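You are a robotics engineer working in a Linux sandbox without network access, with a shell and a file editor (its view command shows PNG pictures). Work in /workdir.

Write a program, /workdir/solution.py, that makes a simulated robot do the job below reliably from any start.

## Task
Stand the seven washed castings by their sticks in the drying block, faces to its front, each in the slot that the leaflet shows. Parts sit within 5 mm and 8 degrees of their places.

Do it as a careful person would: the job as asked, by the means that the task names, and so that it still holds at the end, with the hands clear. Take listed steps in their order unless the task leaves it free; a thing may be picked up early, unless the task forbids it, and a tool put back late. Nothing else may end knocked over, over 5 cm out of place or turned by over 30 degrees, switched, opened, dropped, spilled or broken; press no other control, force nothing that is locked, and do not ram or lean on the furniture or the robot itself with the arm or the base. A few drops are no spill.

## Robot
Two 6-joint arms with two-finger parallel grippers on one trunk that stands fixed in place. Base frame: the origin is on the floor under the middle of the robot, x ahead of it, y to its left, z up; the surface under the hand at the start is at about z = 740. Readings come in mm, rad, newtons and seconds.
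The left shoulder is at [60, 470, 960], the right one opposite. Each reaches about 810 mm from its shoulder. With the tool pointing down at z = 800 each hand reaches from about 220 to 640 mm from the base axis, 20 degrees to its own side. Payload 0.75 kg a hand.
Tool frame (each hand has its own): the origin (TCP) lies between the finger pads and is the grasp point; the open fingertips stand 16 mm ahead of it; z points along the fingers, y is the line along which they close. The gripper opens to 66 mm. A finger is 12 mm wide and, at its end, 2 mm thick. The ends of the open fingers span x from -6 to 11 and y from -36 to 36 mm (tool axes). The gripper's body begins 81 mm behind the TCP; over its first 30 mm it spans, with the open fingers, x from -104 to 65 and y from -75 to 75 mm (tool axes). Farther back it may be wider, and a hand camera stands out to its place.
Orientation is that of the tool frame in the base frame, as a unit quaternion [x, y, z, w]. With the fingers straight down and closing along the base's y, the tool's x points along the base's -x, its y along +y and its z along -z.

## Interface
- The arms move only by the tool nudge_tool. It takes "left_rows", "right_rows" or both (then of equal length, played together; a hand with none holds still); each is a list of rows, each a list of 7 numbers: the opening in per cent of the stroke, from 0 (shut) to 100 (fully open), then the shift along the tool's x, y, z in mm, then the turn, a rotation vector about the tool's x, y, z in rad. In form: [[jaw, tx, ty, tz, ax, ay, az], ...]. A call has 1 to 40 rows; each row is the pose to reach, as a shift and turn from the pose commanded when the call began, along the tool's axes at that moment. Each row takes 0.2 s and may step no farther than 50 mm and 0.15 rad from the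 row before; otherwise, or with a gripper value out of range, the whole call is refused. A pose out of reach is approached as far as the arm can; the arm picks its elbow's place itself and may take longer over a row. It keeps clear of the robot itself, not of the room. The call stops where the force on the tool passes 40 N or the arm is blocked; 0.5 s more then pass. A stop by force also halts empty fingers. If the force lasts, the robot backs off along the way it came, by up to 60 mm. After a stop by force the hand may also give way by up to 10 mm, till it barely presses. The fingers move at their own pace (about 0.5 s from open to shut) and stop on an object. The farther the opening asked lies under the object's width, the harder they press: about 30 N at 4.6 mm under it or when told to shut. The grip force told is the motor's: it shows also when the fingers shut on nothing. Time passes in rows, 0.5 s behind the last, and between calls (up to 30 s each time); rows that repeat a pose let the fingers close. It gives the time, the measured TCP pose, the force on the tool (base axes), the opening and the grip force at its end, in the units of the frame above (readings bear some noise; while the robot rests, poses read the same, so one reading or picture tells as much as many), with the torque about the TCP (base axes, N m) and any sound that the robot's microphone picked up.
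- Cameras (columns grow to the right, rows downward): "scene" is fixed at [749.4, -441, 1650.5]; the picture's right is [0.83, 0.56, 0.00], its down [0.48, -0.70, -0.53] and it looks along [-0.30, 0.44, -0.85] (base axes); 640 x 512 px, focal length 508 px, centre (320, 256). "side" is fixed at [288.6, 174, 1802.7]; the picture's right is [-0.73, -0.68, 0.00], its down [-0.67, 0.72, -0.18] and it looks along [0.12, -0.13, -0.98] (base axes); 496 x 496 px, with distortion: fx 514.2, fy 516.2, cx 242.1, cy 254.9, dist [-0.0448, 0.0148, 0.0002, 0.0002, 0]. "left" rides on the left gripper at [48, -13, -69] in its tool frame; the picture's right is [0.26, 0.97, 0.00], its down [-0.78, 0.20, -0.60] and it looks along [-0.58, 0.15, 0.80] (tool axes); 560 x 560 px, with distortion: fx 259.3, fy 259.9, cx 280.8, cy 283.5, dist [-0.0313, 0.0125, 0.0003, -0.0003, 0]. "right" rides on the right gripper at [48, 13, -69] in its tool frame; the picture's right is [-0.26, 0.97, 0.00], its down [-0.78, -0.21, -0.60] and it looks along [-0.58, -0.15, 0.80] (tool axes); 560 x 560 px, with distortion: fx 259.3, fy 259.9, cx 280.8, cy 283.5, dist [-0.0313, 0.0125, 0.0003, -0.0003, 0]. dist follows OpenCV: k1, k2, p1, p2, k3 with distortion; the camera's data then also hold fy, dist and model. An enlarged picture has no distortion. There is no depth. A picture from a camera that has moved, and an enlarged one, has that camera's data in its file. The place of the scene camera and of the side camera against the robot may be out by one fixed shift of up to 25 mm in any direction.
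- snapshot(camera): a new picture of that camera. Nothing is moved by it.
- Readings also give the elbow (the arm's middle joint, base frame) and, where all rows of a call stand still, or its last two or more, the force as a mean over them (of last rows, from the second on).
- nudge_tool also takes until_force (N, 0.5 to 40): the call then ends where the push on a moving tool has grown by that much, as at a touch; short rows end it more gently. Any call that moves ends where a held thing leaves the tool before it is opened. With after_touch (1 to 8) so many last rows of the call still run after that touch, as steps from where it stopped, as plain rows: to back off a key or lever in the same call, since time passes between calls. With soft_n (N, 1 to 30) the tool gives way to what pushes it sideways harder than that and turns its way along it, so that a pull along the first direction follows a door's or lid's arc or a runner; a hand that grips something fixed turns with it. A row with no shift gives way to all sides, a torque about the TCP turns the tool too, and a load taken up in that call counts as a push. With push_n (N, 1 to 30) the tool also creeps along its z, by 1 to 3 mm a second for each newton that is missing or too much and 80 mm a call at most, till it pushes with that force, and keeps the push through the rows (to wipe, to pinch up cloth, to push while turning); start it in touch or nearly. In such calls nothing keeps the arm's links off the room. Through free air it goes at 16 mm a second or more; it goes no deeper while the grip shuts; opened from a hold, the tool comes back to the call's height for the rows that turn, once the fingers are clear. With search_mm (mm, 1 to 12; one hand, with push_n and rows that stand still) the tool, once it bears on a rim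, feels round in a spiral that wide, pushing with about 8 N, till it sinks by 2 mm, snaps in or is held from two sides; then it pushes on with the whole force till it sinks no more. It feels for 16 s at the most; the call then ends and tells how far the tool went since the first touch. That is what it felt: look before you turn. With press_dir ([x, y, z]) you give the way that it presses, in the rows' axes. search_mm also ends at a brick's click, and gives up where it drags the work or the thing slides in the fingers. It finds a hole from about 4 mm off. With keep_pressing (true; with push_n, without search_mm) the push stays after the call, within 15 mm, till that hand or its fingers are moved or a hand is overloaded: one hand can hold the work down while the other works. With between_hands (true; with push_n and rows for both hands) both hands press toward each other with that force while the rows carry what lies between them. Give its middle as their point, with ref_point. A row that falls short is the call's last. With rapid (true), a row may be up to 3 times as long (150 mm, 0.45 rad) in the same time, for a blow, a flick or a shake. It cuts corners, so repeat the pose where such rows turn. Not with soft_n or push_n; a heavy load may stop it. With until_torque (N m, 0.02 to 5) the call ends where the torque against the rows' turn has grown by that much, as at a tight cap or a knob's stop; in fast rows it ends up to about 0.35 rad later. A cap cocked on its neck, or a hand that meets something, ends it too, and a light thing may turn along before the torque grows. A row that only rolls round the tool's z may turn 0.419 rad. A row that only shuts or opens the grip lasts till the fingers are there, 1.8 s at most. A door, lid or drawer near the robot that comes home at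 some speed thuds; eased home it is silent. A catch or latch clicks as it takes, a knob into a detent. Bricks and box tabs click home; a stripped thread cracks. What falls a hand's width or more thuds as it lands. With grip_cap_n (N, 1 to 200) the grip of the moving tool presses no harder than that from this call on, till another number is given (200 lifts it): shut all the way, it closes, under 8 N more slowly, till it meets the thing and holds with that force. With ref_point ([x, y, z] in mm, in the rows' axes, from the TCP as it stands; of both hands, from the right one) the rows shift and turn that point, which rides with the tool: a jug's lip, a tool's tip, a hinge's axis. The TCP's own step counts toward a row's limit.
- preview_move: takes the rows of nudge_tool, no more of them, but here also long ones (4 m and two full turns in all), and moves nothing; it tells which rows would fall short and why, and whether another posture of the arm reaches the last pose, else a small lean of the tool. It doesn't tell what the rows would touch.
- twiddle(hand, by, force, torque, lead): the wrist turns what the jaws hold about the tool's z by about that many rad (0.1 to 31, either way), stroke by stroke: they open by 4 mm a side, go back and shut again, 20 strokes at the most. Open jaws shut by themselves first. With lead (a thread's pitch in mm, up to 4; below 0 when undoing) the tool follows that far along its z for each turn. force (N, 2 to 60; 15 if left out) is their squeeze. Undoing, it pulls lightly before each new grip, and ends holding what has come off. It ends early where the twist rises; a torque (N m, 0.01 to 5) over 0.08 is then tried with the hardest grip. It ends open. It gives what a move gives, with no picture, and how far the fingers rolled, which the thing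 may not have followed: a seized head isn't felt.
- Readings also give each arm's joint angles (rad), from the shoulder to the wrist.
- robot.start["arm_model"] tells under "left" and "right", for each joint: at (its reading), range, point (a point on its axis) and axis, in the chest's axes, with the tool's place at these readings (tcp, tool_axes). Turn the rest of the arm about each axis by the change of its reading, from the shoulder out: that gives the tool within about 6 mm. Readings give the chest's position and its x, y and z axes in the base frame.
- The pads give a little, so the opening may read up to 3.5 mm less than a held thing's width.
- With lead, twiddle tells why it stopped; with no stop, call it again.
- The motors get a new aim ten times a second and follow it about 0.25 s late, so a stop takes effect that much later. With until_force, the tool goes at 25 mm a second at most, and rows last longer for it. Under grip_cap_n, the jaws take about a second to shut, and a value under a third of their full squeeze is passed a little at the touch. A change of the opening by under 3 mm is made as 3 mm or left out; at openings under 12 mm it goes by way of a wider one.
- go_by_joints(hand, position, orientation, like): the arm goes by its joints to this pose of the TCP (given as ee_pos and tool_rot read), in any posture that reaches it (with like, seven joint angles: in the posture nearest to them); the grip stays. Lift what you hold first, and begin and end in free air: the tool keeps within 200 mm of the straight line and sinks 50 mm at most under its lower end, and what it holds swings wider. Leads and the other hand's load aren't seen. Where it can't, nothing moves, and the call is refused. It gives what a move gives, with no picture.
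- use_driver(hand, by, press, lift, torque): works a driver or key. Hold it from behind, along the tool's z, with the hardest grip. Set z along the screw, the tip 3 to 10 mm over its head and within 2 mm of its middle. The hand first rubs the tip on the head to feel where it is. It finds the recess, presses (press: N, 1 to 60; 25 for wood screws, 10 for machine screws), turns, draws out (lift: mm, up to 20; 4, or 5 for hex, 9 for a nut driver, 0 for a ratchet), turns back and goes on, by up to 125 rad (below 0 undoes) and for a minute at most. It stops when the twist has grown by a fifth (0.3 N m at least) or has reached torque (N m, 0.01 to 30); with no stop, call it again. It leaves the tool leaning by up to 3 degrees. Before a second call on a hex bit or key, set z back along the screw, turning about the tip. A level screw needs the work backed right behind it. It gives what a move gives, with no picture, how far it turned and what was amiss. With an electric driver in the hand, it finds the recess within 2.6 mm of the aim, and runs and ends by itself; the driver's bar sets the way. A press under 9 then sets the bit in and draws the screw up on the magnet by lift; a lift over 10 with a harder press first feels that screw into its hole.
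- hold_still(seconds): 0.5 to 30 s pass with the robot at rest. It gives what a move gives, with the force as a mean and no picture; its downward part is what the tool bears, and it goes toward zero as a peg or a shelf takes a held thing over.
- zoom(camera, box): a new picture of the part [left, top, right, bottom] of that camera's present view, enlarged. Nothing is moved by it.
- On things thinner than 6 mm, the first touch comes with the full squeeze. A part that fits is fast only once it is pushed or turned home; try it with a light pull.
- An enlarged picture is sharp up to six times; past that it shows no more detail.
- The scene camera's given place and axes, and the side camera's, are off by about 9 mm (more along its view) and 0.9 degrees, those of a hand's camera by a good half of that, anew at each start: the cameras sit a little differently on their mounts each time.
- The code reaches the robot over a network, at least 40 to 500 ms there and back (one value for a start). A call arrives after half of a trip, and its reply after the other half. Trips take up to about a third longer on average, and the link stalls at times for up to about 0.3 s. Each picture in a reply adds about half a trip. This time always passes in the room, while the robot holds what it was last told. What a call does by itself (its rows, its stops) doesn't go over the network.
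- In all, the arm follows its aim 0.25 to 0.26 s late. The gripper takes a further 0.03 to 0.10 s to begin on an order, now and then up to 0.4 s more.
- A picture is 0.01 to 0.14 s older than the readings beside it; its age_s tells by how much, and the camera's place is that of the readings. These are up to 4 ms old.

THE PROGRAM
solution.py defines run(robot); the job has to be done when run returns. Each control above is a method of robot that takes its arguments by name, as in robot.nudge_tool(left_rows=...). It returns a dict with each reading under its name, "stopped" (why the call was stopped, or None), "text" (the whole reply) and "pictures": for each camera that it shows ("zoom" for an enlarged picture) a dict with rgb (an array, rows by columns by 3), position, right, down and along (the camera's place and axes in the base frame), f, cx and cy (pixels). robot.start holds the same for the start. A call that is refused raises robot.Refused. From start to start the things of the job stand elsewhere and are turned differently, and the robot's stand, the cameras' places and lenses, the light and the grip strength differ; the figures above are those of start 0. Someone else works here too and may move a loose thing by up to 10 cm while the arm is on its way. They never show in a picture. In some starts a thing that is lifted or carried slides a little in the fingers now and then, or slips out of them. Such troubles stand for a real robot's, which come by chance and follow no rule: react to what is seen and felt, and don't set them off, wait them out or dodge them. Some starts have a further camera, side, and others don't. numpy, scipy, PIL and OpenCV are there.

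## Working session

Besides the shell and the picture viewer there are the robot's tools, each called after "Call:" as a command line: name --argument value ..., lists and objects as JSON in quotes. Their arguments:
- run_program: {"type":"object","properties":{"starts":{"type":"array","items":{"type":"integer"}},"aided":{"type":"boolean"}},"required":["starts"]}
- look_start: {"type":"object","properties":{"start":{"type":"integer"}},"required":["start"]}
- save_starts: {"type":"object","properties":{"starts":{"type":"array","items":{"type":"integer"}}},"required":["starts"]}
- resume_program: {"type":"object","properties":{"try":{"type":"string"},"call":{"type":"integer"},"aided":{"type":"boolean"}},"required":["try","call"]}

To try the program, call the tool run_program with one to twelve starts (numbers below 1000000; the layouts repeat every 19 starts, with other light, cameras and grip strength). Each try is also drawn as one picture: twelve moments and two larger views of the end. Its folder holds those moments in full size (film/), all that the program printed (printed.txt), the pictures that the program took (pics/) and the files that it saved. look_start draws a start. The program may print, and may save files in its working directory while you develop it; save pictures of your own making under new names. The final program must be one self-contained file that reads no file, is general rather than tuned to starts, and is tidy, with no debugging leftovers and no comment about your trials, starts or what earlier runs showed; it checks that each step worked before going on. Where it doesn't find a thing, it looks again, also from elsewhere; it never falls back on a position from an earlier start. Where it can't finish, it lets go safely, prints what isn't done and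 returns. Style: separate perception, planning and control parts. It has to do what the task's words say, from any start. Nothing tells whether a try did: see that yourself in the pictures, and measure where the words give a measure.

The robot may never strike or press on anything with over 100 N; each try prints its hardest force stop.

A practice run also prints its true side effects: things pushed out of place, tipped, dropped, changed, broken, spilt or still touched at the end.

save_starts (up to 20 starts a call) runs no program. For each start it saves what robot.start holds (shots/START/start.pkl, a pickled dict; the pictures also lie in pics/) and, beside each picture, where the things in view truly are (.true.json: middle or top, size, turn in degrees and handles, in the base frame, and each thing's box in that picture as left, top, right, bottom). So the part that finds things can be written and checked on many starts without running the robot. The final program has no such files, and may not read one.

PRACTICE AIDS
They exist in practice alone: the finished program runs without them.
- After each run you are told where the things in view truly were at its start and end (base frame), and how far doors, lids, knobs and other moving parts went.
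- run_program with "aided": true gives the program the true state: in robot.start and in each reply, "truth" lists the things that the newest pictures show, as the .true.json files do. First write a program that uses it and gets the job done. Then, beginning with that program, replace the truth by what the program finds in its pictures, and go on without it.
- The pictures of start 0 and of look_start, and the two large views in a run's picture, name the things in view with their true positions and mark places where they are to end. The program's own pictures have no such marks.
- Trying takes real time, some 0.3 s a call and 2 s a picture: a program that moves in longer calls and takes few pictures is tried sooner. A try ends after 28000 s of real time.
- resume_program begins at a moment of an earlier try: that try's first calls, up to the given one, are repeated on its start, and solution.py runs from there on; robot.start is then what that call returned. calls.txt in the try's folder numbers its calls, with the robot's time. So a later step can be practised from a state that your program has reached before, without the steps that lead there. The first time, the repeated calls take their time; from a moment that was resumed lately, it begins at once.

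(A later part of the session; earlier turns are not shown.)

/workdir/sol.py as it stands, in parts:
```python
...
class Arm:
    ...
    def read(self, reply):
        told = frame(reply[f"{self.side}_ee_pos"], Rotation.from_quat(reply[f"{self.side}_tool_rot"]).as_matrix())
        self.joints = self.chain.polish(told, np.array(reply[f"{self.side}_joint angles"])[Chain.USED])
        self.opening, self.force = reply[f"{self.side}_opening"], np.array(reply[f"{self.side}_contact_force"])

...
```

```bash
cd /workdir && cat src/70_job.py
```

```text
# ======================================================================================================
# The job
# ======================================================================================================

FINGER_BOX, MAT_BOX = [120, 110, 440, 430], [130, 0, 430, 300]
# Where a hand stands (x, y to its own side, z, lean) to see its fingers, and to find the board; in the base frame.
FINGER_LOOKS = ((360, 380, 970, -20), (370, 240, 950, 5), (400, 320, 980, -10), (340, 440, 960, -25))
BOARD_LOOKS = ((370, 240, 950, 5), (400, 330, 950, 5), (350, 160, 950, 0), (420, 240, 970, 15))
# The lines (x, z, lean) along which the hands look the board over.
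SURVEY_LINES = ((-50, 940, 5), (-90, 950, 20), (-10, 970, 8))
EDGE_GRIP = (7.0, 11.5)
# How far behind a slot's middle the tip is aimed, attempt after attempt: the camera tells its distance least well.
SLOT_AIMS = (1.2, 3.2, 1.2, -0.8)
MOST_TURNS, MOST_SEARCHES = 12, 3


class Job:
    def __init__(self, robot):
        self.arms = [Arm(robot, side) for side in ("left", "right")]
        self.scene = Scene(None, {})
        self.survey_lines = itertools.cycle(SURVEY_LINES)
        self.aims = {casting: itertools.cycle(SLOT_AIMS) for casting in CASTINGS}

    # ---- getting to know the arms and the board ----

    def prepare(self):
        """Find each camera's place on its hand, and each arm's place at the board."""
        for arm in self.arms:
            arm.jump(arm.own_side(*FINGER_LOOKS[0]))
        for arm in self.arms:
            self.find_camera(arm)
            self.find_board(arm)
            self.park(arm)

    @staticmethod
    def find_camera(arm):
        for spot in FINGER_LOOKS:
            arm.follow([arm.chain.solve(arm.own_side(*spot))], 30)
            views, openings = [], []
            for opening in (44, FULL_OPENING):
                arm.set_jaws(opening, 2)
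                views.append(View(arm.picture(FINGER_BOX), arm.told_mount))
                openings.append(arm.opening)
            mount = locate_mount(views, openings)
            if mount is not None:
                trace("mount", mount[:3, 3])
                arm.mount = mount
                return
            trace("EVENT no mount")
        raise Trouble(f"the {arm.side} camera doesn't show the fingers")

    @staticmethod
    def find_board(arm):
        for spot in BOARD_LOOKS:
            arm.follow([arm.chain.solve(arm.own_side(*spot))], 30)
            view = arm.look(MAT_BOX)
            if arm.fix_on_mat(view):
                arm.cast = mat_colour(view)
                return
            trace("EVENT no board")
        raise Trouble(f"the {arm.side} camera doesn't show the board")

    def park(self, arm):
        goal = arm.base() @ arm.own_side(340, 400, 970, 0)
        if np.linalg.norm(difference(goal, arm.pose())[:3]) > 30:
            self.go(arm, goal)

    def go(self, arm, goal, load=()):
        """Go to a pose by a way that is clear of the things."""
        if self.scene.block is None:
            return arm.slide(goal, pace=30)
        pieces = hand_pieces(FULL_OPENING if arm.jaws > GRIP_OPENING else GRIP_OPENING) + list(load)
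        line = route(arm, goal, pieces, self.scene.obstacles)
        if line is None:
            raise Trouble(f"the {arm.side} arm finds no clear way")
        arm.travel(line)

    def look_over(self, x, z, lean):
        """Views of the whole board, taken along a line."""
        views = []
        for arm in self.arms:
            arm.jaws = FULL_OPENING
            spots = [pointing((x, arm.sign * y, z), lean * DEG) for y in range(380, 79, -30)]
            spots = [spot for spot in spots if arm.spare_reach(spot) > 10]
            for spot in spots[:1] + spots[len(spots) // 2:][:1] + spots[-1:]:
                self.go(arm, spot)
                arm.fix_on_mat(arm.look(MAT_BOX))
                views.append(arm.look())
            self.park(arm)
        return views

    def survey(self, wanted):
        """Note where the block and the castings are.  If any of the wanted ones doesn't show, look from elsewhere too."""
        views = []
        for line in itertools.islice(self.survey_lines, len(SURVEY_LINES)):
            views += self.look_over(*line)
            scene = find_scene(views, self.scene.done)
            if scene is not None:
                self.scene = scene
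                trace("scene", scene.block[:2, 3], sorted(map(CASTINGS.index, scene.done)), {CASTINGS.index(c): p[:3, 3].round() for c, p in scene.poses.items() if c not in scene.done})
                if all(casting in scene.poses for casting in wanted):
                    return
            trace("EVENT survey incomplete")
        if scene is None:
            raise Trouble("the drying block is nowhere to be seen")

    # ---- taking a casting ----

    def come_close(self, move):
        """Bring the open fingers over the stick, looking on the way.  Gives whether the move can go on as planned."""
        arm, casting = move.arm, move.casting
        pose = planned = self.scene.poses[casting]
        arm.jaws = GRIP_OPENING
        self.go(arm, backed(move.tool(pose), HOVER))
        for height in (45, 14):
            arm.slide(backed(move.tool(pose), height), pace=15)
            view = arm.look()
            arm.fix_on_mat(view)
            pose = fit_casting(arm.placed(view), casting, pose)
            if pose is None:
                raise Trouble(f"the {casting.name} isn't where it was")
            self.scene = self.scene.with_pose(casting, pose)
            if not still_fits(self.scene, move, planned):
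                trace("EVENT replan")
                arm.slide(backed(move.tool(planned), HOVER), pace=20)
                return False
        return True

    def take(self, move):
        """Pinch the stick and lift the casting."""
        arm, casting, pose = move.arm, move.casting, self.scene.poses[move.casting]

        def near_enough():
            miss = difference(move.tool(pose) @ frame(PAD), arm.pose() @ frame(PAD))
            trace("pick miss", miss[:3], miss[3:] / DEG)
            return abs(miss[0]) < 3 and abs(miss[1]) < 2 and -4.5 < miss[2] < 1.2

        arm.slide(raised(move.tool(pose), 3), pace=6)
        if not (arm.home_in(raised(move.tool(pose), 1), near_enough) and arm.bow_to(move.tool(pose)[2, 3], 1.2)):
            raise Trouble(f"the fingers don't get down to the {casting.name}'s stick")
        arm.set_jaws(0, 3)
        if not EDGE_GRIP[0] < arm.opening < EDGE_GRIP[1]:
            raise Trouble(f"the fingers missed the {casting.name}'s stick")
        tool = arm.pose()
        held = between_pads(inverse(tool) @ pose)
        held = fit_held(self.look_at_stick(arm, held), held, CLOSING_DOUBT)
        if held is None:
            raise Trouble(f"the {casting.name}'s stick isn't between the fingers")
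        trace("keep", "held", held)
        arm.load, self.scene = (casting, held), self.scene.without(casting)
        arm.slide(raised(tool, 18), pace=6)
        arm.slide(way_up(self.scene, arm, tool), pace=20)

    @staticmethod
    def look_at_stick(arm, held):
        return arm.look(arm.box_around(apply(arm.pose() @ held, [(-6, 0, 0), (gripped_at(held), 0, 0)]))).at(arm.mount)

    def hold_has_lasted(self, arm):
        """Whether the stick lies in the fingers as before.  If it doesn't, note roughly how it lies now."""
        casting, held = arm.load
        if not arm.holds_something():
            raise Trouble(f"the {casting.name} fell")
        if still_held(self.look_at_stick(arm, held), held) is not None:
            return True
        arm.load = casting, search_held(arm.look().at(arm.mount), casting, held)
        trace("EVENT moved in hand", round(gripped_at(arm.load[1]) - gripped_at(held)), round((lean_of(held) - lean_of(arm.load[1])) / DEG))
        return False

    # ---- laying it down ----

    def lay_down(self, arm, rest=None):
        """Lay the casting on the rails: at this rest if possible, else at a free one."""
        for _ in range(3):
            casting, held = arm.load
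            way = way_down(self.scene, self.arms, arm, casting, held, rest)
            if way is None:
                raise Trouble(f"there is no place to lay the {casting.name} down")
            rest, tool = way
            trace("lay down", rest[:3, 3], lean_of(held) / DEG, lean_of(inverse(tool) @ rest) / DEG)
            self.go(arm, backed(tool, HOVER), [load_piece(casting, held)])
            if self.hold_has_lasted(arm) or held_alike(held, arm.load[1]):
                break
        arm.fix_on_mat(arm.look(MAT_BOX))
        arm.slide(raised(tool, 45), pace=15)
        arm.slide(raised(tool, 30), pace=6)
        arm.slide(raised(tool, 3), pace=6, touching=True)
        arm.bow_to(tool[2, 3] - 0.3, 1.0)
        arm.relax()
        arm.let_go(GRIP_OPENING)
        self.scene = self.scene.with_pose(casting, rest)
        arm.slide(backed(tool, 18), backed(tool, HOVER), pace=15)

    # ---- standing it up ----

    def fix_on_block(self, arm, view):
        """Learn where the arm is from a view, past the held stick, of the marks on the block."""
        shaft = apply(arm.pose() @ arm.load[1], at_height(rectangle((35, 0), np.array([36, STICK_HALF_WIDTH + 1])), 0.0))
        found = locate_at_block(without_things(view, [shaft]), self.scene.block, arm.camera_doubt())
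        return found is not None and arm.learn(found[0], found[1] + spread_of(0.05, 0.02 * DEG))

    def aim_at_slot(self, arm):
        """Look at the stick over its slot, and learn where the arm is.  Gives the casting's pose in the tool frame, or None."""
        casting, held = arm.load
        marks = apply(self.scene.block, at_height([np.add(casting.slot, (-9, -12)), np.add(dot_of(casting), (-9, 9))], BLOCK_Z))
        view = arm.look(arm.box_around(np.vstack([marks, apply(arm.pose() @ held, [(gripped_at(held) - 8, 0, 0)])])))
        held = still_held(view.at(arm.mount), held)
        if held is None:
            raise Trouble(f"the {casting.name} has moved in the fingers")
        return held if self.fix_on_block(arm, view) else None

    def sink(self, arm, casting, held, behind):
        """Put the stick's tip into the slot's mouth, aiming that far behind it, and the stick down.  Gives whether it went in."""
        block, tip = self.scene.block, held[:3, 3]
        mouth, way = standing(block, casting, 0.0, -behind), arm.shoulder_way(tip)

        def miss():
            return apply(arm.pose(), tip) - mouth[:3, 3]

        def near_enough():
            across = (miss() - way * miss()[2] / way[2]) @ block[:3, :3]
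            trace("slot miss", across[:2], round(miss()[2], 1), difference(mouth, arm.pose() @ held)[3:] / DEG)
            return abs(across[0]) < 0.6 and abs(across[1]) < 1.1 and 1 < miss()[2] < 7

        arm.home_in(nudged(mouth, np.r_[4 * way / way[2], 0, 0, 0]) @ inverse(held), near_enough)
        arm.bow(tip, miss()[2] + 5)
        trace("bow", behind, miss())
        # An arm that is held up gives way outwards, which would wedge the tip: so aim inwards, the more the more it strays.
        inwards, push = 1.5 * unit(way * (-1, -1, 0) * np.sign(way[2])), 5.0
        shift = inwards
        while miss()[2] > 1.5 - SLOT_DEPTH and push < 12 and np.linalg.norm(miss()[:2]) < 5:
            last = miss()[2]
            arm.press(nudged(mouth, np.r_[shift + (0, 0, last - push), 0, 0, 0]) @ inverse(held))
            trace("sink", push, shift[:2], miss(), difference(mouth, arm.pose() @ held)[3:] / DEG)
            if miss()[2] < last - 2.5:
                shift, push = miss() * (0.3, 0.3, 0), 6.0
            else:
                shift, push = shift - miss() * (1, 1, 0) + inwards, push + 2.5
        arm.relax()
        return miss()[2] < -0.7 * SLOT_DEPTH

    def insert(self, arm):
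        """Carry the casting to its slot and put its stick in."""
        casting, held = arm.load

        def tool(*stage):
            return standing(self.scene.block, casting, *stage) @ inverse(held)

        for stage in SLOT_LOOKS:
            self.go(arm, tool(*stage), [load_piece(casting, held)])
            if not self.hold_has_lasted(arm):
                raise Trouble(f"the {casting.name} has moved in the fingers")
            if self.fix_on_block(arm, arm.look()):
                break
            trace("EVENT no block at first look")
        else:
            raise Trouble("the block isn't where it was")
        for behind in itertools.islice(self.aims[casting], 3):
            arm.slide(tool(18), tool(9), pace=8)
            seen = self.aim_at_slot(arm)
            if seen is None:
                trace("EVENT no block at close look")
                continue
            if self.sink(arm, casting, seen, behind):
                view = arm.look(arm.box_around(apply(standing(self.scene.block, casting), [(12, -15, 0), (12, 32, 0), (50, 0, 0)])))
                if goes_into_slot(view, self.scene.block, casting, arm.pose() @ seen, gripped_at(seen) - 4):
                    return
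                break
            trace("EVENT stall")
            arm.slide(raised(arm.pose(), BLOCK_Z + 16 - apply(arm.pose(), held[:3, 3])[2]), pace=5, touching=True)
        raise Trouble(f"the {casting.name}'s stick doesn't go into its slot")

    def stand(self, arm):
        """Stand the casting in its slot, let go, and see that it stays."""
        casting = arm.load[0]
        self.insert(arm)
        arm.let_go(GRIP_OPENING)
        self.scene = self.scene.with_standing(casting)
        arm.slide(arm.pose() @ frame((0, 0, -30)), pace=8)
        arm.jaws = 50
        arm.slide(nudged(arm.pose(), np.r_[-25, 0, 10, 0, 0, 0]), pace=15)
        if not stands_in_slot(arm.look(), self.scene.block, casting):
            self.scene = replace(self.scene, done=self.scene.done - {casting})
            raise Trouble(f"the {casting.name} doesn't seem to stand in its slot")
        arm.jaws = GRIP_OPENING

    # ---- when a step goes wrong ----

    @staticmethod
    def draw_back(arm):
        """Take the hand away from where it is: a load upwards, out of any slot, and level fingers out from under a casting."""
        tool = arm.pose()
        level = tool[2, 2] > -0.6 and arm.load is None
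        arm.slide(tool @ frame((0, 0, -35)) if level else raised(tool, 32), pace=8, touching=True)
        arm.slide(nudged(arm.pose(), np.r_[-30, 0, 25, 0, 0, 0]), pace=15, touching=True)
        arm.regain_aim()

    def put_back(self, arm):
        """Take a casting to where it shows against the mat, see how it is held, and lay it down."""
        casting, held = arm.load
        any_swing = load_piece(casting, *(swung(held, angle) for angle in np.arange(0, 360, 30) * DEG))
        spot = next((spot for spot in (pointing((-70, arm.pose()[1, 3] + arm.sign * aside, 900), 15 * DEG) for aside in range(0, 400, 25))
                     if arm.spare_reach(spot) > 20), arm.pose())
        self.go(arm, spot, [any_swing])
        self.hold_has_lasted(arm)
        self.lay_down(arm)

    def clear(self, arm):
        """Get a hand empty and out of the way."""
        for attempt in range(4):
            try:
                if arm.load is None or not arm.holds_something():
                    arm.let_go(max(arm.jaws, GRIP_OPENING))
                elif attempt == 3:
                    arm.set_down(BOARD_Z + 20, GRIP_OPENING)
                self.draw_back(arm)
                if arm.load is not None:
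                    self.put_back(arm)
                return self.park(arm)
            except Trouble as trouble:
                report(trouble)
        raise Trouble(f"the {arm.side} hand can't be got clear")

    # ---- the whole ----

    def carry_out(self, move):
        arm = move.arm
        trace("MOVE", CASTINGS.index(move.casting), arm.side, move.along, round(move.lean / DEG), None if move.rest is None else move.rest[:2, 3])
        for other in self.arms:
            if other is not arm:
                self.park(other)
        if self.come_close(move):
            self.take(move)
            if self.hold_has_lasted(arm) and move.rest is None and can_stand(self.scene, arm, *arm.load):
                self.stand(arm)
            else:
                self.lay_down(arm, move.rest)

    def work(self):
        """Stand the castings, row by row.  A casting is given up when it has had its turns, or can't be found or taken."""
        self.prepare()
        self.survey(CASTINGS)
        turns, searches = dict.fromkeys(CASTINGS, MOST_TURNS), 0
        while left := [casting for casting in CASTINGS if casting not in self.scene.done and turns[casting] > 0]:
            due = [casting for casting in left if casting.step == left[0].step]
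            move = next_move(self.scene, self.arms, due)
            if move is None and searches == MOST_SEARCHES:
                turns.update(dict.fromkeys(due, 0))
                searches = 0
            elif move is None:
                trace("EVENT no move")
                searches += 1
                self.survey(due)
            else:
                turns[move.casting] -= 1
                try:
                    self.carry_out(move)
                except Trouble as trouble:
                    report(trouble)
                    self.clear(move.arm)
                    self.survey(left)
            if len(self.scene.done) == len(CASTINGS):
                self.survey(CASTINGS)

    def run(self):
        try:
            self.work()
        except Trouble as trouble:
            report(trouble)
        for arm in self.arms:
            try:
                self.park(arm)
            except Trouble as trouble:
                report(trouble)
        left = [casting.name for casting in CASTINGS if casting not in self.scene.done]
        print(f"Not done: the {', the '.join(left)}." if left else "All seven castings stand in their slots.")


def report(trouble):
    trace("EVENT", trouble)


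def run(robot):
    Job(robot).run()
```

```bash
cd /workdir && cat rl.py lg.sh ed.py t11.py t16.py; ls runs | tail -15; python t16.py 018 | head -120
```

```text
import pickle,cv2,numpy as np, sol
from sol import *
from mont import mont
np.set_printoptions(suppress=True,linewidth=200,precision=2)
class Run:
    def __init__(s,name):
        s.dir='/workdir/runs/'+name; s.log=pickle.load(open(s.dir+'/log.pkl','rb')); s.pics={}
        for k,e in enumerate(s.log):
            if e[0]=='picture':
                nxt=s.log[k+1] if k+1<len(s.log) else ('',)
                s.pics[e[1]]=dict(side=e[2],meta=e[3],tool=e[4],mount=e[5],opening=e[6],cast=e[7],joints=e[8],doubt=e[9],seen=nxt[3] if nxt[0]=='fix' else None)
    def view(s,n):
        p=s.pics[n]; pic=dict(p['meta'],rgb=cv2.imread(f'{s.dir}/p{n:03d}.png')[...,::-1])
        v=View(pic,p['tool']@p['mount'] if p['seen'] is None else p['seen']); hide_fingers(v,p['mount'],p['opening']); set_tones(v,mat_colour(v) if p['cast'] is None else p['cast']); return v
def bgr(v): return np.ascontiguousarray(v.rgb[...,::-1]).astype(np.uint8)
def grey(a): return np.repeat((np.clip(a,0,1)*255).astype(np.uint8)[...,None],3,2)
def dots(im,uv,col=(0,255,0),r=1.2):
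    for u in np.reshape(uv,(-1,2)): cv2.circle(im,tuple(int(x) for x in u*16),int(r*16),col,-1,cv2.LINE_AA,4)
    return im
#!/bin/bash
# lg.sh run from to : log between pictures
sed -n "/\[p$(printf %03d $2) /,/\[p$(printf %03d $3) /p" runs/$1/log.txt | cut -c1-${4:-140}
def sub(f,a,b,cnt=1):
    f='/workdir/src/'+f if not f.startswith('/') else f
    s=open(f).read(); assert a in s,(f,a); open(f,'w').write(s.replace(a,b,cnt))
def between(f,a,b,new):
    f='/workdir/src/'+f if not f.startswith('/') else f
    s=open(f).read(); i=s.index(a); j=s.index(b,i) if b else len(s); open(f,'w').write(s[:i]+new+s[j:])
import sys,time
from rl import *
import sol
sol.trace=lambda *w: print('   ',*w) if w[0]=='search held' else None
ims=[]
for arg in sys.argv[1:]:
    name,n,k=arg.split(':'); n=int(n); k=int(k); r=Run(name); held=None
    for e in r.log:
        if e[0]=='keep' and e[1]=='held': held=e[2]
        if e[0]=='picture' and e[1]==n: break
    v=r.view(n).at(e[5]); print(arg,'f',round(e[3]['f']),end=''); f=search_held(v,CASTINGS[k],held); im=bgr(v)
    if f is not None: dots(im,v.project(apply(f,edges_of(stick_outline(gripped_at(f)-5),0,3,closed=False)[0])),r=0.8)
    dots(im,v.project(apply(f,edges_of(CASTINGS[k].outline,1,3)[0])),(255,255,0),0.8)
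    dots(im,v.project(held[:3,3]),(0,0,255),2)
    ims.append(im[:360,100:460])
cv2.imwrite('v/a.png',np.vstack([np.hstack((ims+[ims[0]*0]*3)[k:k+4]) for k in range(0,len(ims),4)]))
import re,sys,glob
def nums(s): return [float(x) for x in re.findall(r'-?\d+\.?\d*',s)]
for d in sorted(glob.glob('runs/'+sys.argv[1]+'*')):
    print('==',d[5:]); line=''
    for l in open(d+'/log.txt'):
        if l.startswith('MOVE'):
            if line: print(line)
            w=l.split(); line='%s%s %s/%s %s'%(w[1],w[2][0],w[3],w[4],'S' if w[5]=='None' else 'R'); n=0
        elif l.startswith('  [p'): pic=int(l[4:7])
        elif l.startswith('  t='): o=l.split(' o ')[1].split()[0]
        elif l.startswith('bow to') and n==0: line+=' b'+l.split()[2]
        elif l.startswith('held'):
            h=nums(l)
            if n==0: line+=' p%d o%s w%.2f %.2f/%.2f |'%(pic,o,h[6],h[7],h[8])
            else: line+=' %.1f'%h[4]+('' if h[7]>.5 and h[8]>.35 else '?')
            n+=1
        elif l.startswith('bow '): line+=' B%.1f'%nums(l)[-1] if not l.startswith('bow to') else ''
        elif l.startswith('lay down'): line+=' L'
        elif l.startswith('EVENT moved'): line+=' !%s,%s'%tuple(l.split()[-2:])
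        elif l.startswith('EVENT stall'): line+=' STALL'
        elif l.startswith('EVENT') and 'left the' in l: line+=' FELL'
        elif l.startswith('standing') and 'B' in line and 'ok' not in line: line+=' ok'
    print(line)
015_start9
016_start18
016_start9
017_start18
017_start9
018_start100
018_start101
018_start102
018_start103
018_start104
018_start105
018_start106
018_start107
018_start108
018_start109
== 018_start100
3r 50/25 S b-1.0 p21 o8.7 w-0.09 0.91/0.92 | -0.3 -0.2 -0.2 B-0.7 ok
1r 50/25 S b-1.3 p30 o9.0 w-0.05 0.97/0.98 | -0.4 -0.3 -0.3 B1.1 ok
2r 50/-10 R b0.4 p39 o9.0 w0.04 0.96/0.93 | -1.5 L -1.4
2r 50/25 S b-0.2 p45 o9.0 w0.03 0.91/0.98 | -0.4 3.4 !-2,13 0.0 L 2.4 !2,-9
2r 50/25 S b0.6 p67 o9.0 w0.02 0.91/0.98 | 2.5 !-1,7 L 0.8
2r 50/25 S b-0.1 p74 o9.0 w0.02 0.94/1.00 | -0.4 4.5 !2,1 -2.5 !-2,3 L -0.6
2r 50/25 S b0.9 p96 o9.0 w-0.09 0.94/1.00 | -0.5 -0.4 -0.4 B-0.6 ok
0r 50/-10 R b-0.4 p105 o9.0 w-0.03 0.93/0.80 | -1.1 L -1.0
0l 50/25 S b1.0 p111 o9.0 w-0.23 0.97/0.74 | FELL
0l 50/25 S b-0.6 p126 o9.0 w-0.17 0.94/0.82 | -0.1 -0.0 0.0 B-0.8 ok
5l 50/25 S b0.7 p135 o9.0 w-0.12 0.90/0.93 | -0.7 -0.5 -0.6 B-4.7 ok
6r 50/25 S b0.1 p144 o9.0 w-0.07 0.97/1.00 | -0.4 -0.8 -0.4 B-3.5 ok
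4l 50/25 S b0.6 p153 o9.0 w-0.13 0.86/0.92 | -0.5 7.1 !0,7 0.9 L 4.6 !0,6
4l 50/25 S b-0.0 p175 o9.0 w-0.21 0.94/0.88 | -0.7 -0.7 -0.6 B-0.7 ok
== 018_start101
2l 50/25 S b0.2 p21 o9.0 w-0.16 0.94/0.90 | -0.1 -0.0 -0.1 B-2.5 ok
0l 50/-10 R b-0.1 p30 o9.0 w-0.08 1.00/0.93 | 2.0 L 2.1 !0,-1
0l 50/25 S b0.7 p37 o8.6 w-0.25 0.75/0.88 | -0.5 -0.9 -0.9 B-0.2 ok
3l 42/-10 R b-2.1 p46 o8.6 w-0.05 1.00/0.95 | -1.1 L -0.9
3r 50/25 S b0.2 p52 o8.6 w-0.13 0.88/0.72 | 0.3 0.7 0.6 B0.5 ok
1r 50/-20 R b-0.5 p61 o9.0 w-0.06 0.93/1.00 | -0.2 L -0.6
1l 50/25 S b-0.9 p67 o9.0 w-0.15 0.94/0.85 | -0.5 -0.5 -0.5 B0.8 ok
5l 50/25 S b0.7 p76 o9.0 w-0.19 0.97/0.83 | -1.3 2.8 !-1,4 1.8 L 1.7
5l 50/25 S b0.8 p97 o9.0 w-0.21 0.89/0.85 | -0.7 -0.6 -0.6 B-3.1 ok
6r 50/25 S b-0.1 p106 o9.0 w-0.11 0.97/1.00 | FELL
6r 50/25 S b1.1 p121 o9.0 w-0.10 0.94/1.00 | 0.1 0.2 0.0 B0.9 ok
4l 50/25 S b1.2 p130 o9.0 w-0.08 0.94/0.95 | 3.3 !-1,4 L 0.9
4l 50/25 S b0.9 p137 o9.0 w-0.07 0.76/0.98 | 3.3 !-1,7 L -0.6
4l 50/25 S b-0.3 p144 o9.0 w-0.08 0.84/1.00 | -0.4 -0.2 -0.2 B-0.3 ok
== 018_start102
2l 50/25 S b1.1 p21 o8.7 w-0.20 0.97/0.74 | -0.3 -0.2 -0.2 B-1.6 ok
0l 42/0 R b-1.1 p30 o8.7 w-0.05 0.96/0.92 | 2.7 !0,-3 L 9.7 !0,3
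0l 50/25 S b1.0 p38 o8.7 w-0.21 0.71/0.75 | -0.1 -0.1 -0.1 B-1.0 ok
3l 50/-10 R b-0.1 p47 o8.7 w-0.12 1.00/1.00 | 2.3 !1,-1 L 7.0 !-2,0
3r 50/25 S b0.6 p55 o8.7 w-0.12 0.97/0.82 | 0.1 0.2 0.2 B-3.1 ok
1r 50/-10 R b-0.5 p64 o8.7 w0.01 1.00/1.00 | 0.8 L 0.9
1l 50/25 S b0.2 p70 o8.7 w-0.07 0.91/0.83 | -0.5 -0.4 -0.5 B-2.0 ok
5l 50/25 S b-0.3 p79 o8.7 w-0.05 0.87/0.95 | -0.3 -0.3 -0.3 B-3.1 ok
6r 50/25 S b0.2 p88 o8.7 w-0.01 0.94/1.00 | -0.3 -0.1 -0.2 B-3.9 ok
4l 50/25 S b1.1 p97 o8.7 w0.08 0.91/1.00 | 0.1 0.0 0.1 B-0.9 ok
== 018_start103
2l 50/25 S b1.0 p21 o8.6 w-0.33 0.97/0.76 | FELL
3r 50/21 S b-1.5 p36 o8.9 w-0.07 0.83/0.90 | -0.2 -0.3 -0.3 B-4.0 ok
0r 50/10 R b-0.2 p45 o8.9 w-0.02 0.94/0.80 | -0.9 L -0.9
0l 50/25 S b1.0 p51 o8.9 w-0.27 0.76/0.88 | -1.0 -1.0 -1.0 B-2.1 ok
1r 50/25 S b0.7 p60 o8.9 w0.01 0.94/1.00 | -0.3 -0.2 -0.4 B-2.1 ok
2l 34/10 R b0.8 p69 o8.9 w-0.17 1.00/1.00 | -2.3 !0,1 L -2.0
2r 50/25 S b0.4 p76 o8.9 w-0.02 0.97/0.93 | -0.1 -0.1 -0.1 B-1.6 ok
5l 50/25 S b0.9 p85 o8.9 w-0.15 0.81/0.88 | -0.7 -0.5 -0.5 B-1.9 ok
6r 50/25 S b1.1 p94 o8.9 w-0.02 0.94/1.00 | 2.2 !-1,7 L -1.9
6r 50/25 S b-0.7 p101 o8.9 w-0.01 0.97/1.00 | -3.4? !-26,130 -1.8? !0,-45 0.0? !0,0 0.0? !0,0
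4l 50/25 S b1.2 p124 o8.9 w0.07 0.81/1.00 | 0.0 0.1 0.1 B-4.0 ok
6r 42/0 R b0.0 p133 o8.9 w-0.25 0.85/0.88 | 2.6 !3,-6 L 8.2? !-2,3
6r 50/25 S b1.0 p141 o8.9 w0.00 1.00/0.90 | -0.3 4.9 !1,4 -2.0 !0,0 L -2.3 !0,0
6r 50/25 S
6r 58/0 R b-1.2 p177 o8.9 w0.07 1.00/0.92 | -0.4 L -0.5
6r 50/25 S b0.2 p183 o8.9 w-0.02 0.91/0.98 | -0.4 -0.9 -0.1 B-0.4 ok
== 018_start104
2l 50/25 S b0.4 p21 o8.7 w-0.29 0.82/0.88 | -0.4 -0.3 -0.2 B-0.9 ok
3r 50/21 S b-2.7 p30 o8.7 w-0.08 0.94/0.90 | -0.1 -0.2 -0.1 B-0.8 ok
0r 50/10 R b-1.0 p39 o8.7 w-0.08 0.97/0.82 | -1.4 L -1.3
0l 50/25 S b-0.3 p45 o8.7 w-0.26 0.75/0.88 | -0.8 -0.7 -0.7 B-0.7 ok
1r 50/25 S b0.9 p54 o8.7 w-0.01 0.94/0.98 | -0.3 -0.4 -0.4 B-1.6 ok
5l 50/25 S b0.7 p63 o8.7 w-0.13 0.85/0.85 | -1.2 -0.6 -0.5 B-2.2 ok
6r 50/25 S b1.1 p72 o8.7 w-0.07 0.85/0.98 | -0.4 -0.2 -0.2 B-0.8 ok
4l 50/25 S b-1.4 p81 o8.7 w-0.13 0.79/0.90 | -0.9 -0.4 -0.4 B-4.2 ok
== 018_start105
2l 50/25 S b0.9 p21 o8.6 w-0.34 1.00/0.90 | -0.6 -0.5 -0.6 B-2.6 ok
0l 50/0 R b-0.4 p30 o8.9 w-0.20 0.97/0.95 | 2.2 !0,0 L -0.2
0l 50/25 S b1.0 p37 o8.6 w-0.37 0.91/0.78 | -0.4 -0.5 -0.6 B-1.1 ok
3l 50/0 R b-0.3 p46 o8.9 w-0.16 0.94/1.00 | 2.7 !0,0 L -1.9
3r 50/25 S b-1.4 p53 o8.9 w-0.09 0.91/0.69 | 3.9 !0,7 L -3.7 !0,-3
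3r 50/25 S b1.2 p61 o8.9 w-0.12 0.91/0.62 | 2.0 !1,4 L -3.4 !-1,0
3r 50/25 S b0.9 p69 o8.6 w-0.37 0.86/0.62 | 0.2 0.3 0.1 B-1.7 STALL 0.2? -1.0? !-2,85 -0.3? !0,0 -0.0? !0,0 ok
1r 50/0 R b0.9 p119 o8.9 w0.03 1.00/1.00 | 0.8 L -1.7
1l 50/25 S b0.9 p125 o8.9 w-0.06 1.00/0.55 | -0.7 -0.9 -0.9 B-0.9 ok
5l 50/25 S b-0.5 p242 o8.9 w-0.13 0.85/0.90 | -0.7 14.8? !3,7 -2.8 !0,0 L -3.0 !0,-3
6r 50/25 S b-0.1 p265 o8.9 w-0.06 0.94/1.00 | -0.4 -0.1 -0.1 B-4.2 ok
5l 50/25 S b-0.4 p274 o8.9 w-0.17 0.97/0.79 | -0.8 -0.6 -0.6 B-3.6 ok
4l 50/25 S b0.6 p283 o8.9 w-0.14 0.88/0.86 | FELL
4l 50/25 S b0.3 p298 o8.9 w-0.12 0.82/0.92 | -0.6 -0.0 -0.4 B-0.5 ok
== 018_start106
2l 50/25 S b0.6 p21 o9.0 w-0.30 0.92/0.90 | -0.5 -0.4 -0.4 B-2.1 ok
3r 50/21 S b-0.5 p30 o9.0 w-0.07 0.84/0.90 | -0.1 3.4 !0,3 0.6 L 0.5
3r 50/21 S b-0.9 p51 o9.0 w-0.05 0.72/0.95 | 0.1 0.1 0.1 B-0.8 ok
0r 50/10 R b0.6 p60 o8.8 w-0.06 0.83/0.52 | -0.6 L -0.6
0l 50/25 S b0.4 p66 o8.8 w-0.25 0.78/0.79 | 1.8 1.8 1.8 B-1.2 ok
1r 50/25 S b0.7 p75 o9.0 w-0.06 0.94/1.00 | -0.5 6.2? !9,1 0.2 L -1.9
1r 50/25 S b0.4 p96 o8.8 w-0.07 0.91/0.88 | -0.3 -0.3 -0.3 B-1.0 ok
5l 50/25 S b0.9 p105 o9.0 w-0.14 0.86/0.88 | -0.6 -0.6 -0.6 B-6.5 ok
6r 50/25 S b0.9 p114 o9.0 w-0.10 0.91/1.00 | -0.5 -0.0 -0.1 B-3.3 ok
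4l 50/25 S b0.2 p123 o9.0 w-0.22 0.86/0.98 | -4.2? !-1,85 L -2.4? !0,0
4l 50/25 S
4l 50/25 S b1.1 p144 o9.0 w0.06 1.00/1.00 | 0.1 -0.1 0.2 B-3.7 ok
== 018_start107
1r 50/25 S b-0.5 p21 o8.8 w-0.04 0.94/0.98 | -0.6 -0.2 -0.2 B-3.5 ok
3r 50/0 R b0.3 p30 o8.8 w0.06 0.90/1.00 | 0.5 L -0.1
3r 50/25 S b1.1 p36 o8.8 w-0.08 0.91/0.83 | -0.3 -0.1 -0.1 B0.1 ok
2l 50/0 R b-1.3 p45 o8.8 w-0.15 1.00/0.79 | -3.6 !1,-3 L -6.3 !0,3
2r 50/21 S b0.6 p53 o8.8 w-0.04 0.94/0.90 | -0.1 -0.1 0.0 B-4.2 ok
0r 50/-10 R b-0.5 p62 o8.8 w0.08 0.90/0.95 | 0.4 L 0.1
0l 50/25 S b1.2 p68 o8.8 w-0.31 1.00/0.90 | -0.8 -0.9 -0.9 B-1.3 ok
5l 50/25 S b0.4 p77 o8.8 w-0.20 0.82/0.85 | -0.7 -0.6 -0.6 B-3.9 ok
6r 50/25 S b0.6 p86 o8.8 w-0.09 0.94/0.98 | -0.5 -0.2 -0.2 B-0.3 ok
4l 50/25 S b0.4 p95 o8.8 w-0.09 0.79/0.90 | -0.7 -0.5 -1.7 B-1.8 -1.2 L -1.2 ok
4l 50/25 S b0.3 p118 o8.8 w-0.15 0.82/0.85 | -0.8 -0.7 -1.1 B-1.5 ok
== 018_start108
3r 50/25 S b1.2 p21 o8.6 w-0.06 0.91/0.95 | 0.1 0.1 -0.0 B-3.1 ok
1r 50/25 S b1.2 p30 o8.8 w0.03 0.94/0.95 | -0.4 -0.2 -0.3 B-1.6 ok
2r 50/-10 R b-0.9 p39 o8.8 w0.07 0.93/0.95 | -0.1 L 0.2
2r 50/25 S b-0.2 p45 o8.8 w0.02 0.94/1.00 | 1.4? !0,1 L 0.0
2r 50/25 S b0.6 p52 o8.8 w-0.01 0.88/0.95 | -0.2 3.6 !-1,7 -2.3 !0,-3 L -0.1
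2r 50/25 S b1.2 p74 o8.8 w0.01 0.91/0.98 | -0.1 8.6? !3,4 -0.0 L -0.2
2r 50/25 S b0.3 p95 o8.8 w-0.07 0.75/1.00 | -0.2 0.9 0.8 B-2.0 ok
0r 50/0 R b0.4 p104 o8.8 w-0.07 0.94/1.00 | -1.0 L -2.1 !0,0
0l 50/25 S b0.5 p111 o8.6 w-0.34 0.82/0.92 | -0.5 -0.5 -0.8 B-3.7 ok
5l 50/25 S b1.2 p120 o8.8 w-0.11 0.85/0.83 | 3.2 !0,4 L 0.3
5l 50/25 S b0.7 p127 o8.8 w-0.16 0.88/0.85 | -0.8 -0.7 -0.7 B-4.0 ok
6r 50/25 S b0.5 p136 o8.8 w-0.02 0.94/1.00 | -0.1 -0.1 -0.1 B-1.8 ok
```

View /workdir/start0/pics/000_scene.png

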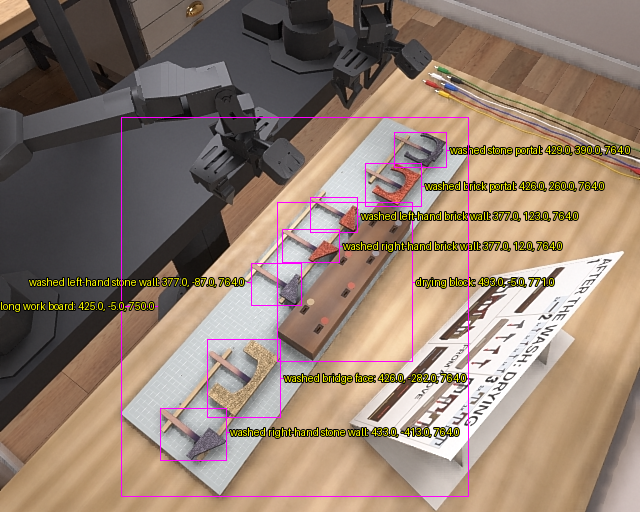

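```bash
cd /workdir && cat mont.py; python - <<'E'
import cv2,numpy as np
def row(run,ns): return np.hstack([cv2.resize(cv2.imread(f'runs/{run}/p{n:03d}.png'),(400,400),interpolation=cv2.INTER_AREA) for n in ns])
cv2.imwrite('v/a.png',np.vstack([row('018_start105',[68,69,70,72]),row('018_start103',[103,105,107,109]),row('018_start106',[122,125,127,128])]))
E
```

```text
import sys,cv2,numpy as np
def mont(ims,cols,out,scale=1.0):
    ims=[cv2.imread(i) if isinstance(i,str) else i for i in ims]
    h=max(i.shape[0] for i in ims); w=max(i.shape[1] for i in ims)
    P=[]
    for i in ims:
        p=np.zeros((h,w,3),np.uint8); p[:i.shape[0],:i.shape[1]]=i; P.append(p)
    while len(P)%cols: P.append(P[0]*0)
    m=np.vstack([np.hstack(P[k:k+cols]) for k in range(0,len(P),cols)])
    if scale!=1: m=cv2.resize(m,None,fx=scale,fy=scale,interpolation=cv2.INTER_AREA if scale<1 else cv2.INTER_CUBIC)
    cv2.imwrite(out,m)
if __name__=='__main__':
    mont(sys.argv[4:],int(sys.argv[2]),sys.argv[1],float(sys.argv[3]))
```

View /workdir/v/a.png

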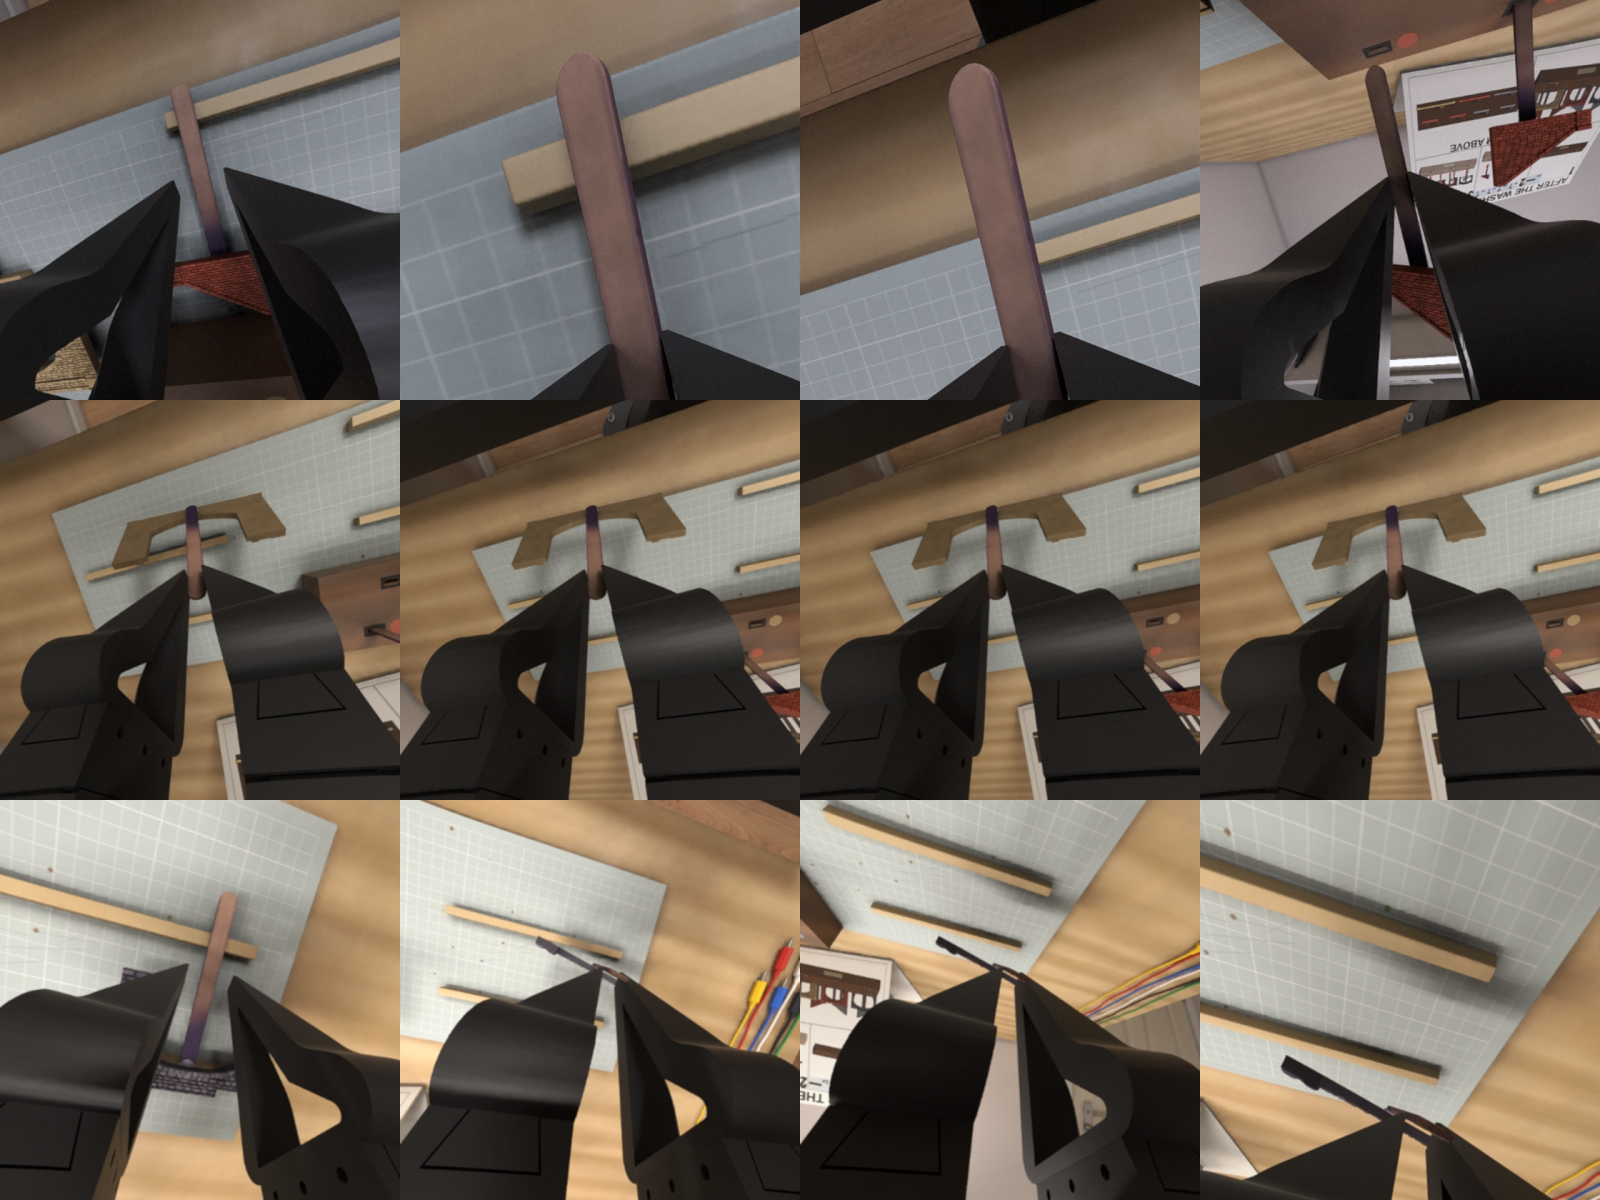

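```bash
cd /workdir && python - <<'E'
import glob,re
for d in sorted(glob.glob('runs/01[1-8]*')):
    try: L=open(d+'/log.txt').read().split('\n')
    except: continue
    pic=None;k=None
    for i,l in enumerate(L):
        if l.startswith('  [p'): pic=int(l[4:7]); f=l.split('f=')[1].split()[0]
        if l.startswith('MOVE'): k=l.split()[1]
        if l.startswith('search held'):
            w=l.split()
            try:
                if float(w[3])<-25 or float(w[3])>45 or float(w[4])<25 or abs(float(w[2]))>8: print(d[5:],pic,k,f,w[2:])
            except Exception as e: print(d,l)
E
```

```text
014_start1 74 5 259 ['-33.0', '-3.0', '53.18794956803322', '1517']
014_start11 95 6 259 ['33.0', '93.5', '4.881827399134636', '129']
015_start10 87 3 259 ['-1.2', '-33', '119']
017_start9 670 1 259 ['19.1', '-60', '28']
017_start9 672 1 259 ['-32.5', '39', '9']
017_start9 674 1 259 ['-52.0', '-54', '0']
018_start103 103 6 259 ['-26.3', '-105', '35']
018_start103 105 6 259 ['9.2', '72', '8']
018_start103 107 6 259 ['9.3', '75', '8']
018_start103 109 6 259 ['9.3', '72', '10']
018_start105 76 3 259 ['-36.3', '-54', '0']
018_start105 78 3 259 ['-34.4', '-54', '0']
018_start105 80 3 259 ['-34.4', '-54', '0']
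018_start106 78 1 259 ['8.6', '24', '148']
018_start106 125 4 259 ['-35.6', '-39', '-3']
018_start106 127 4 259 ['-34.8', '-39', '-3']
```

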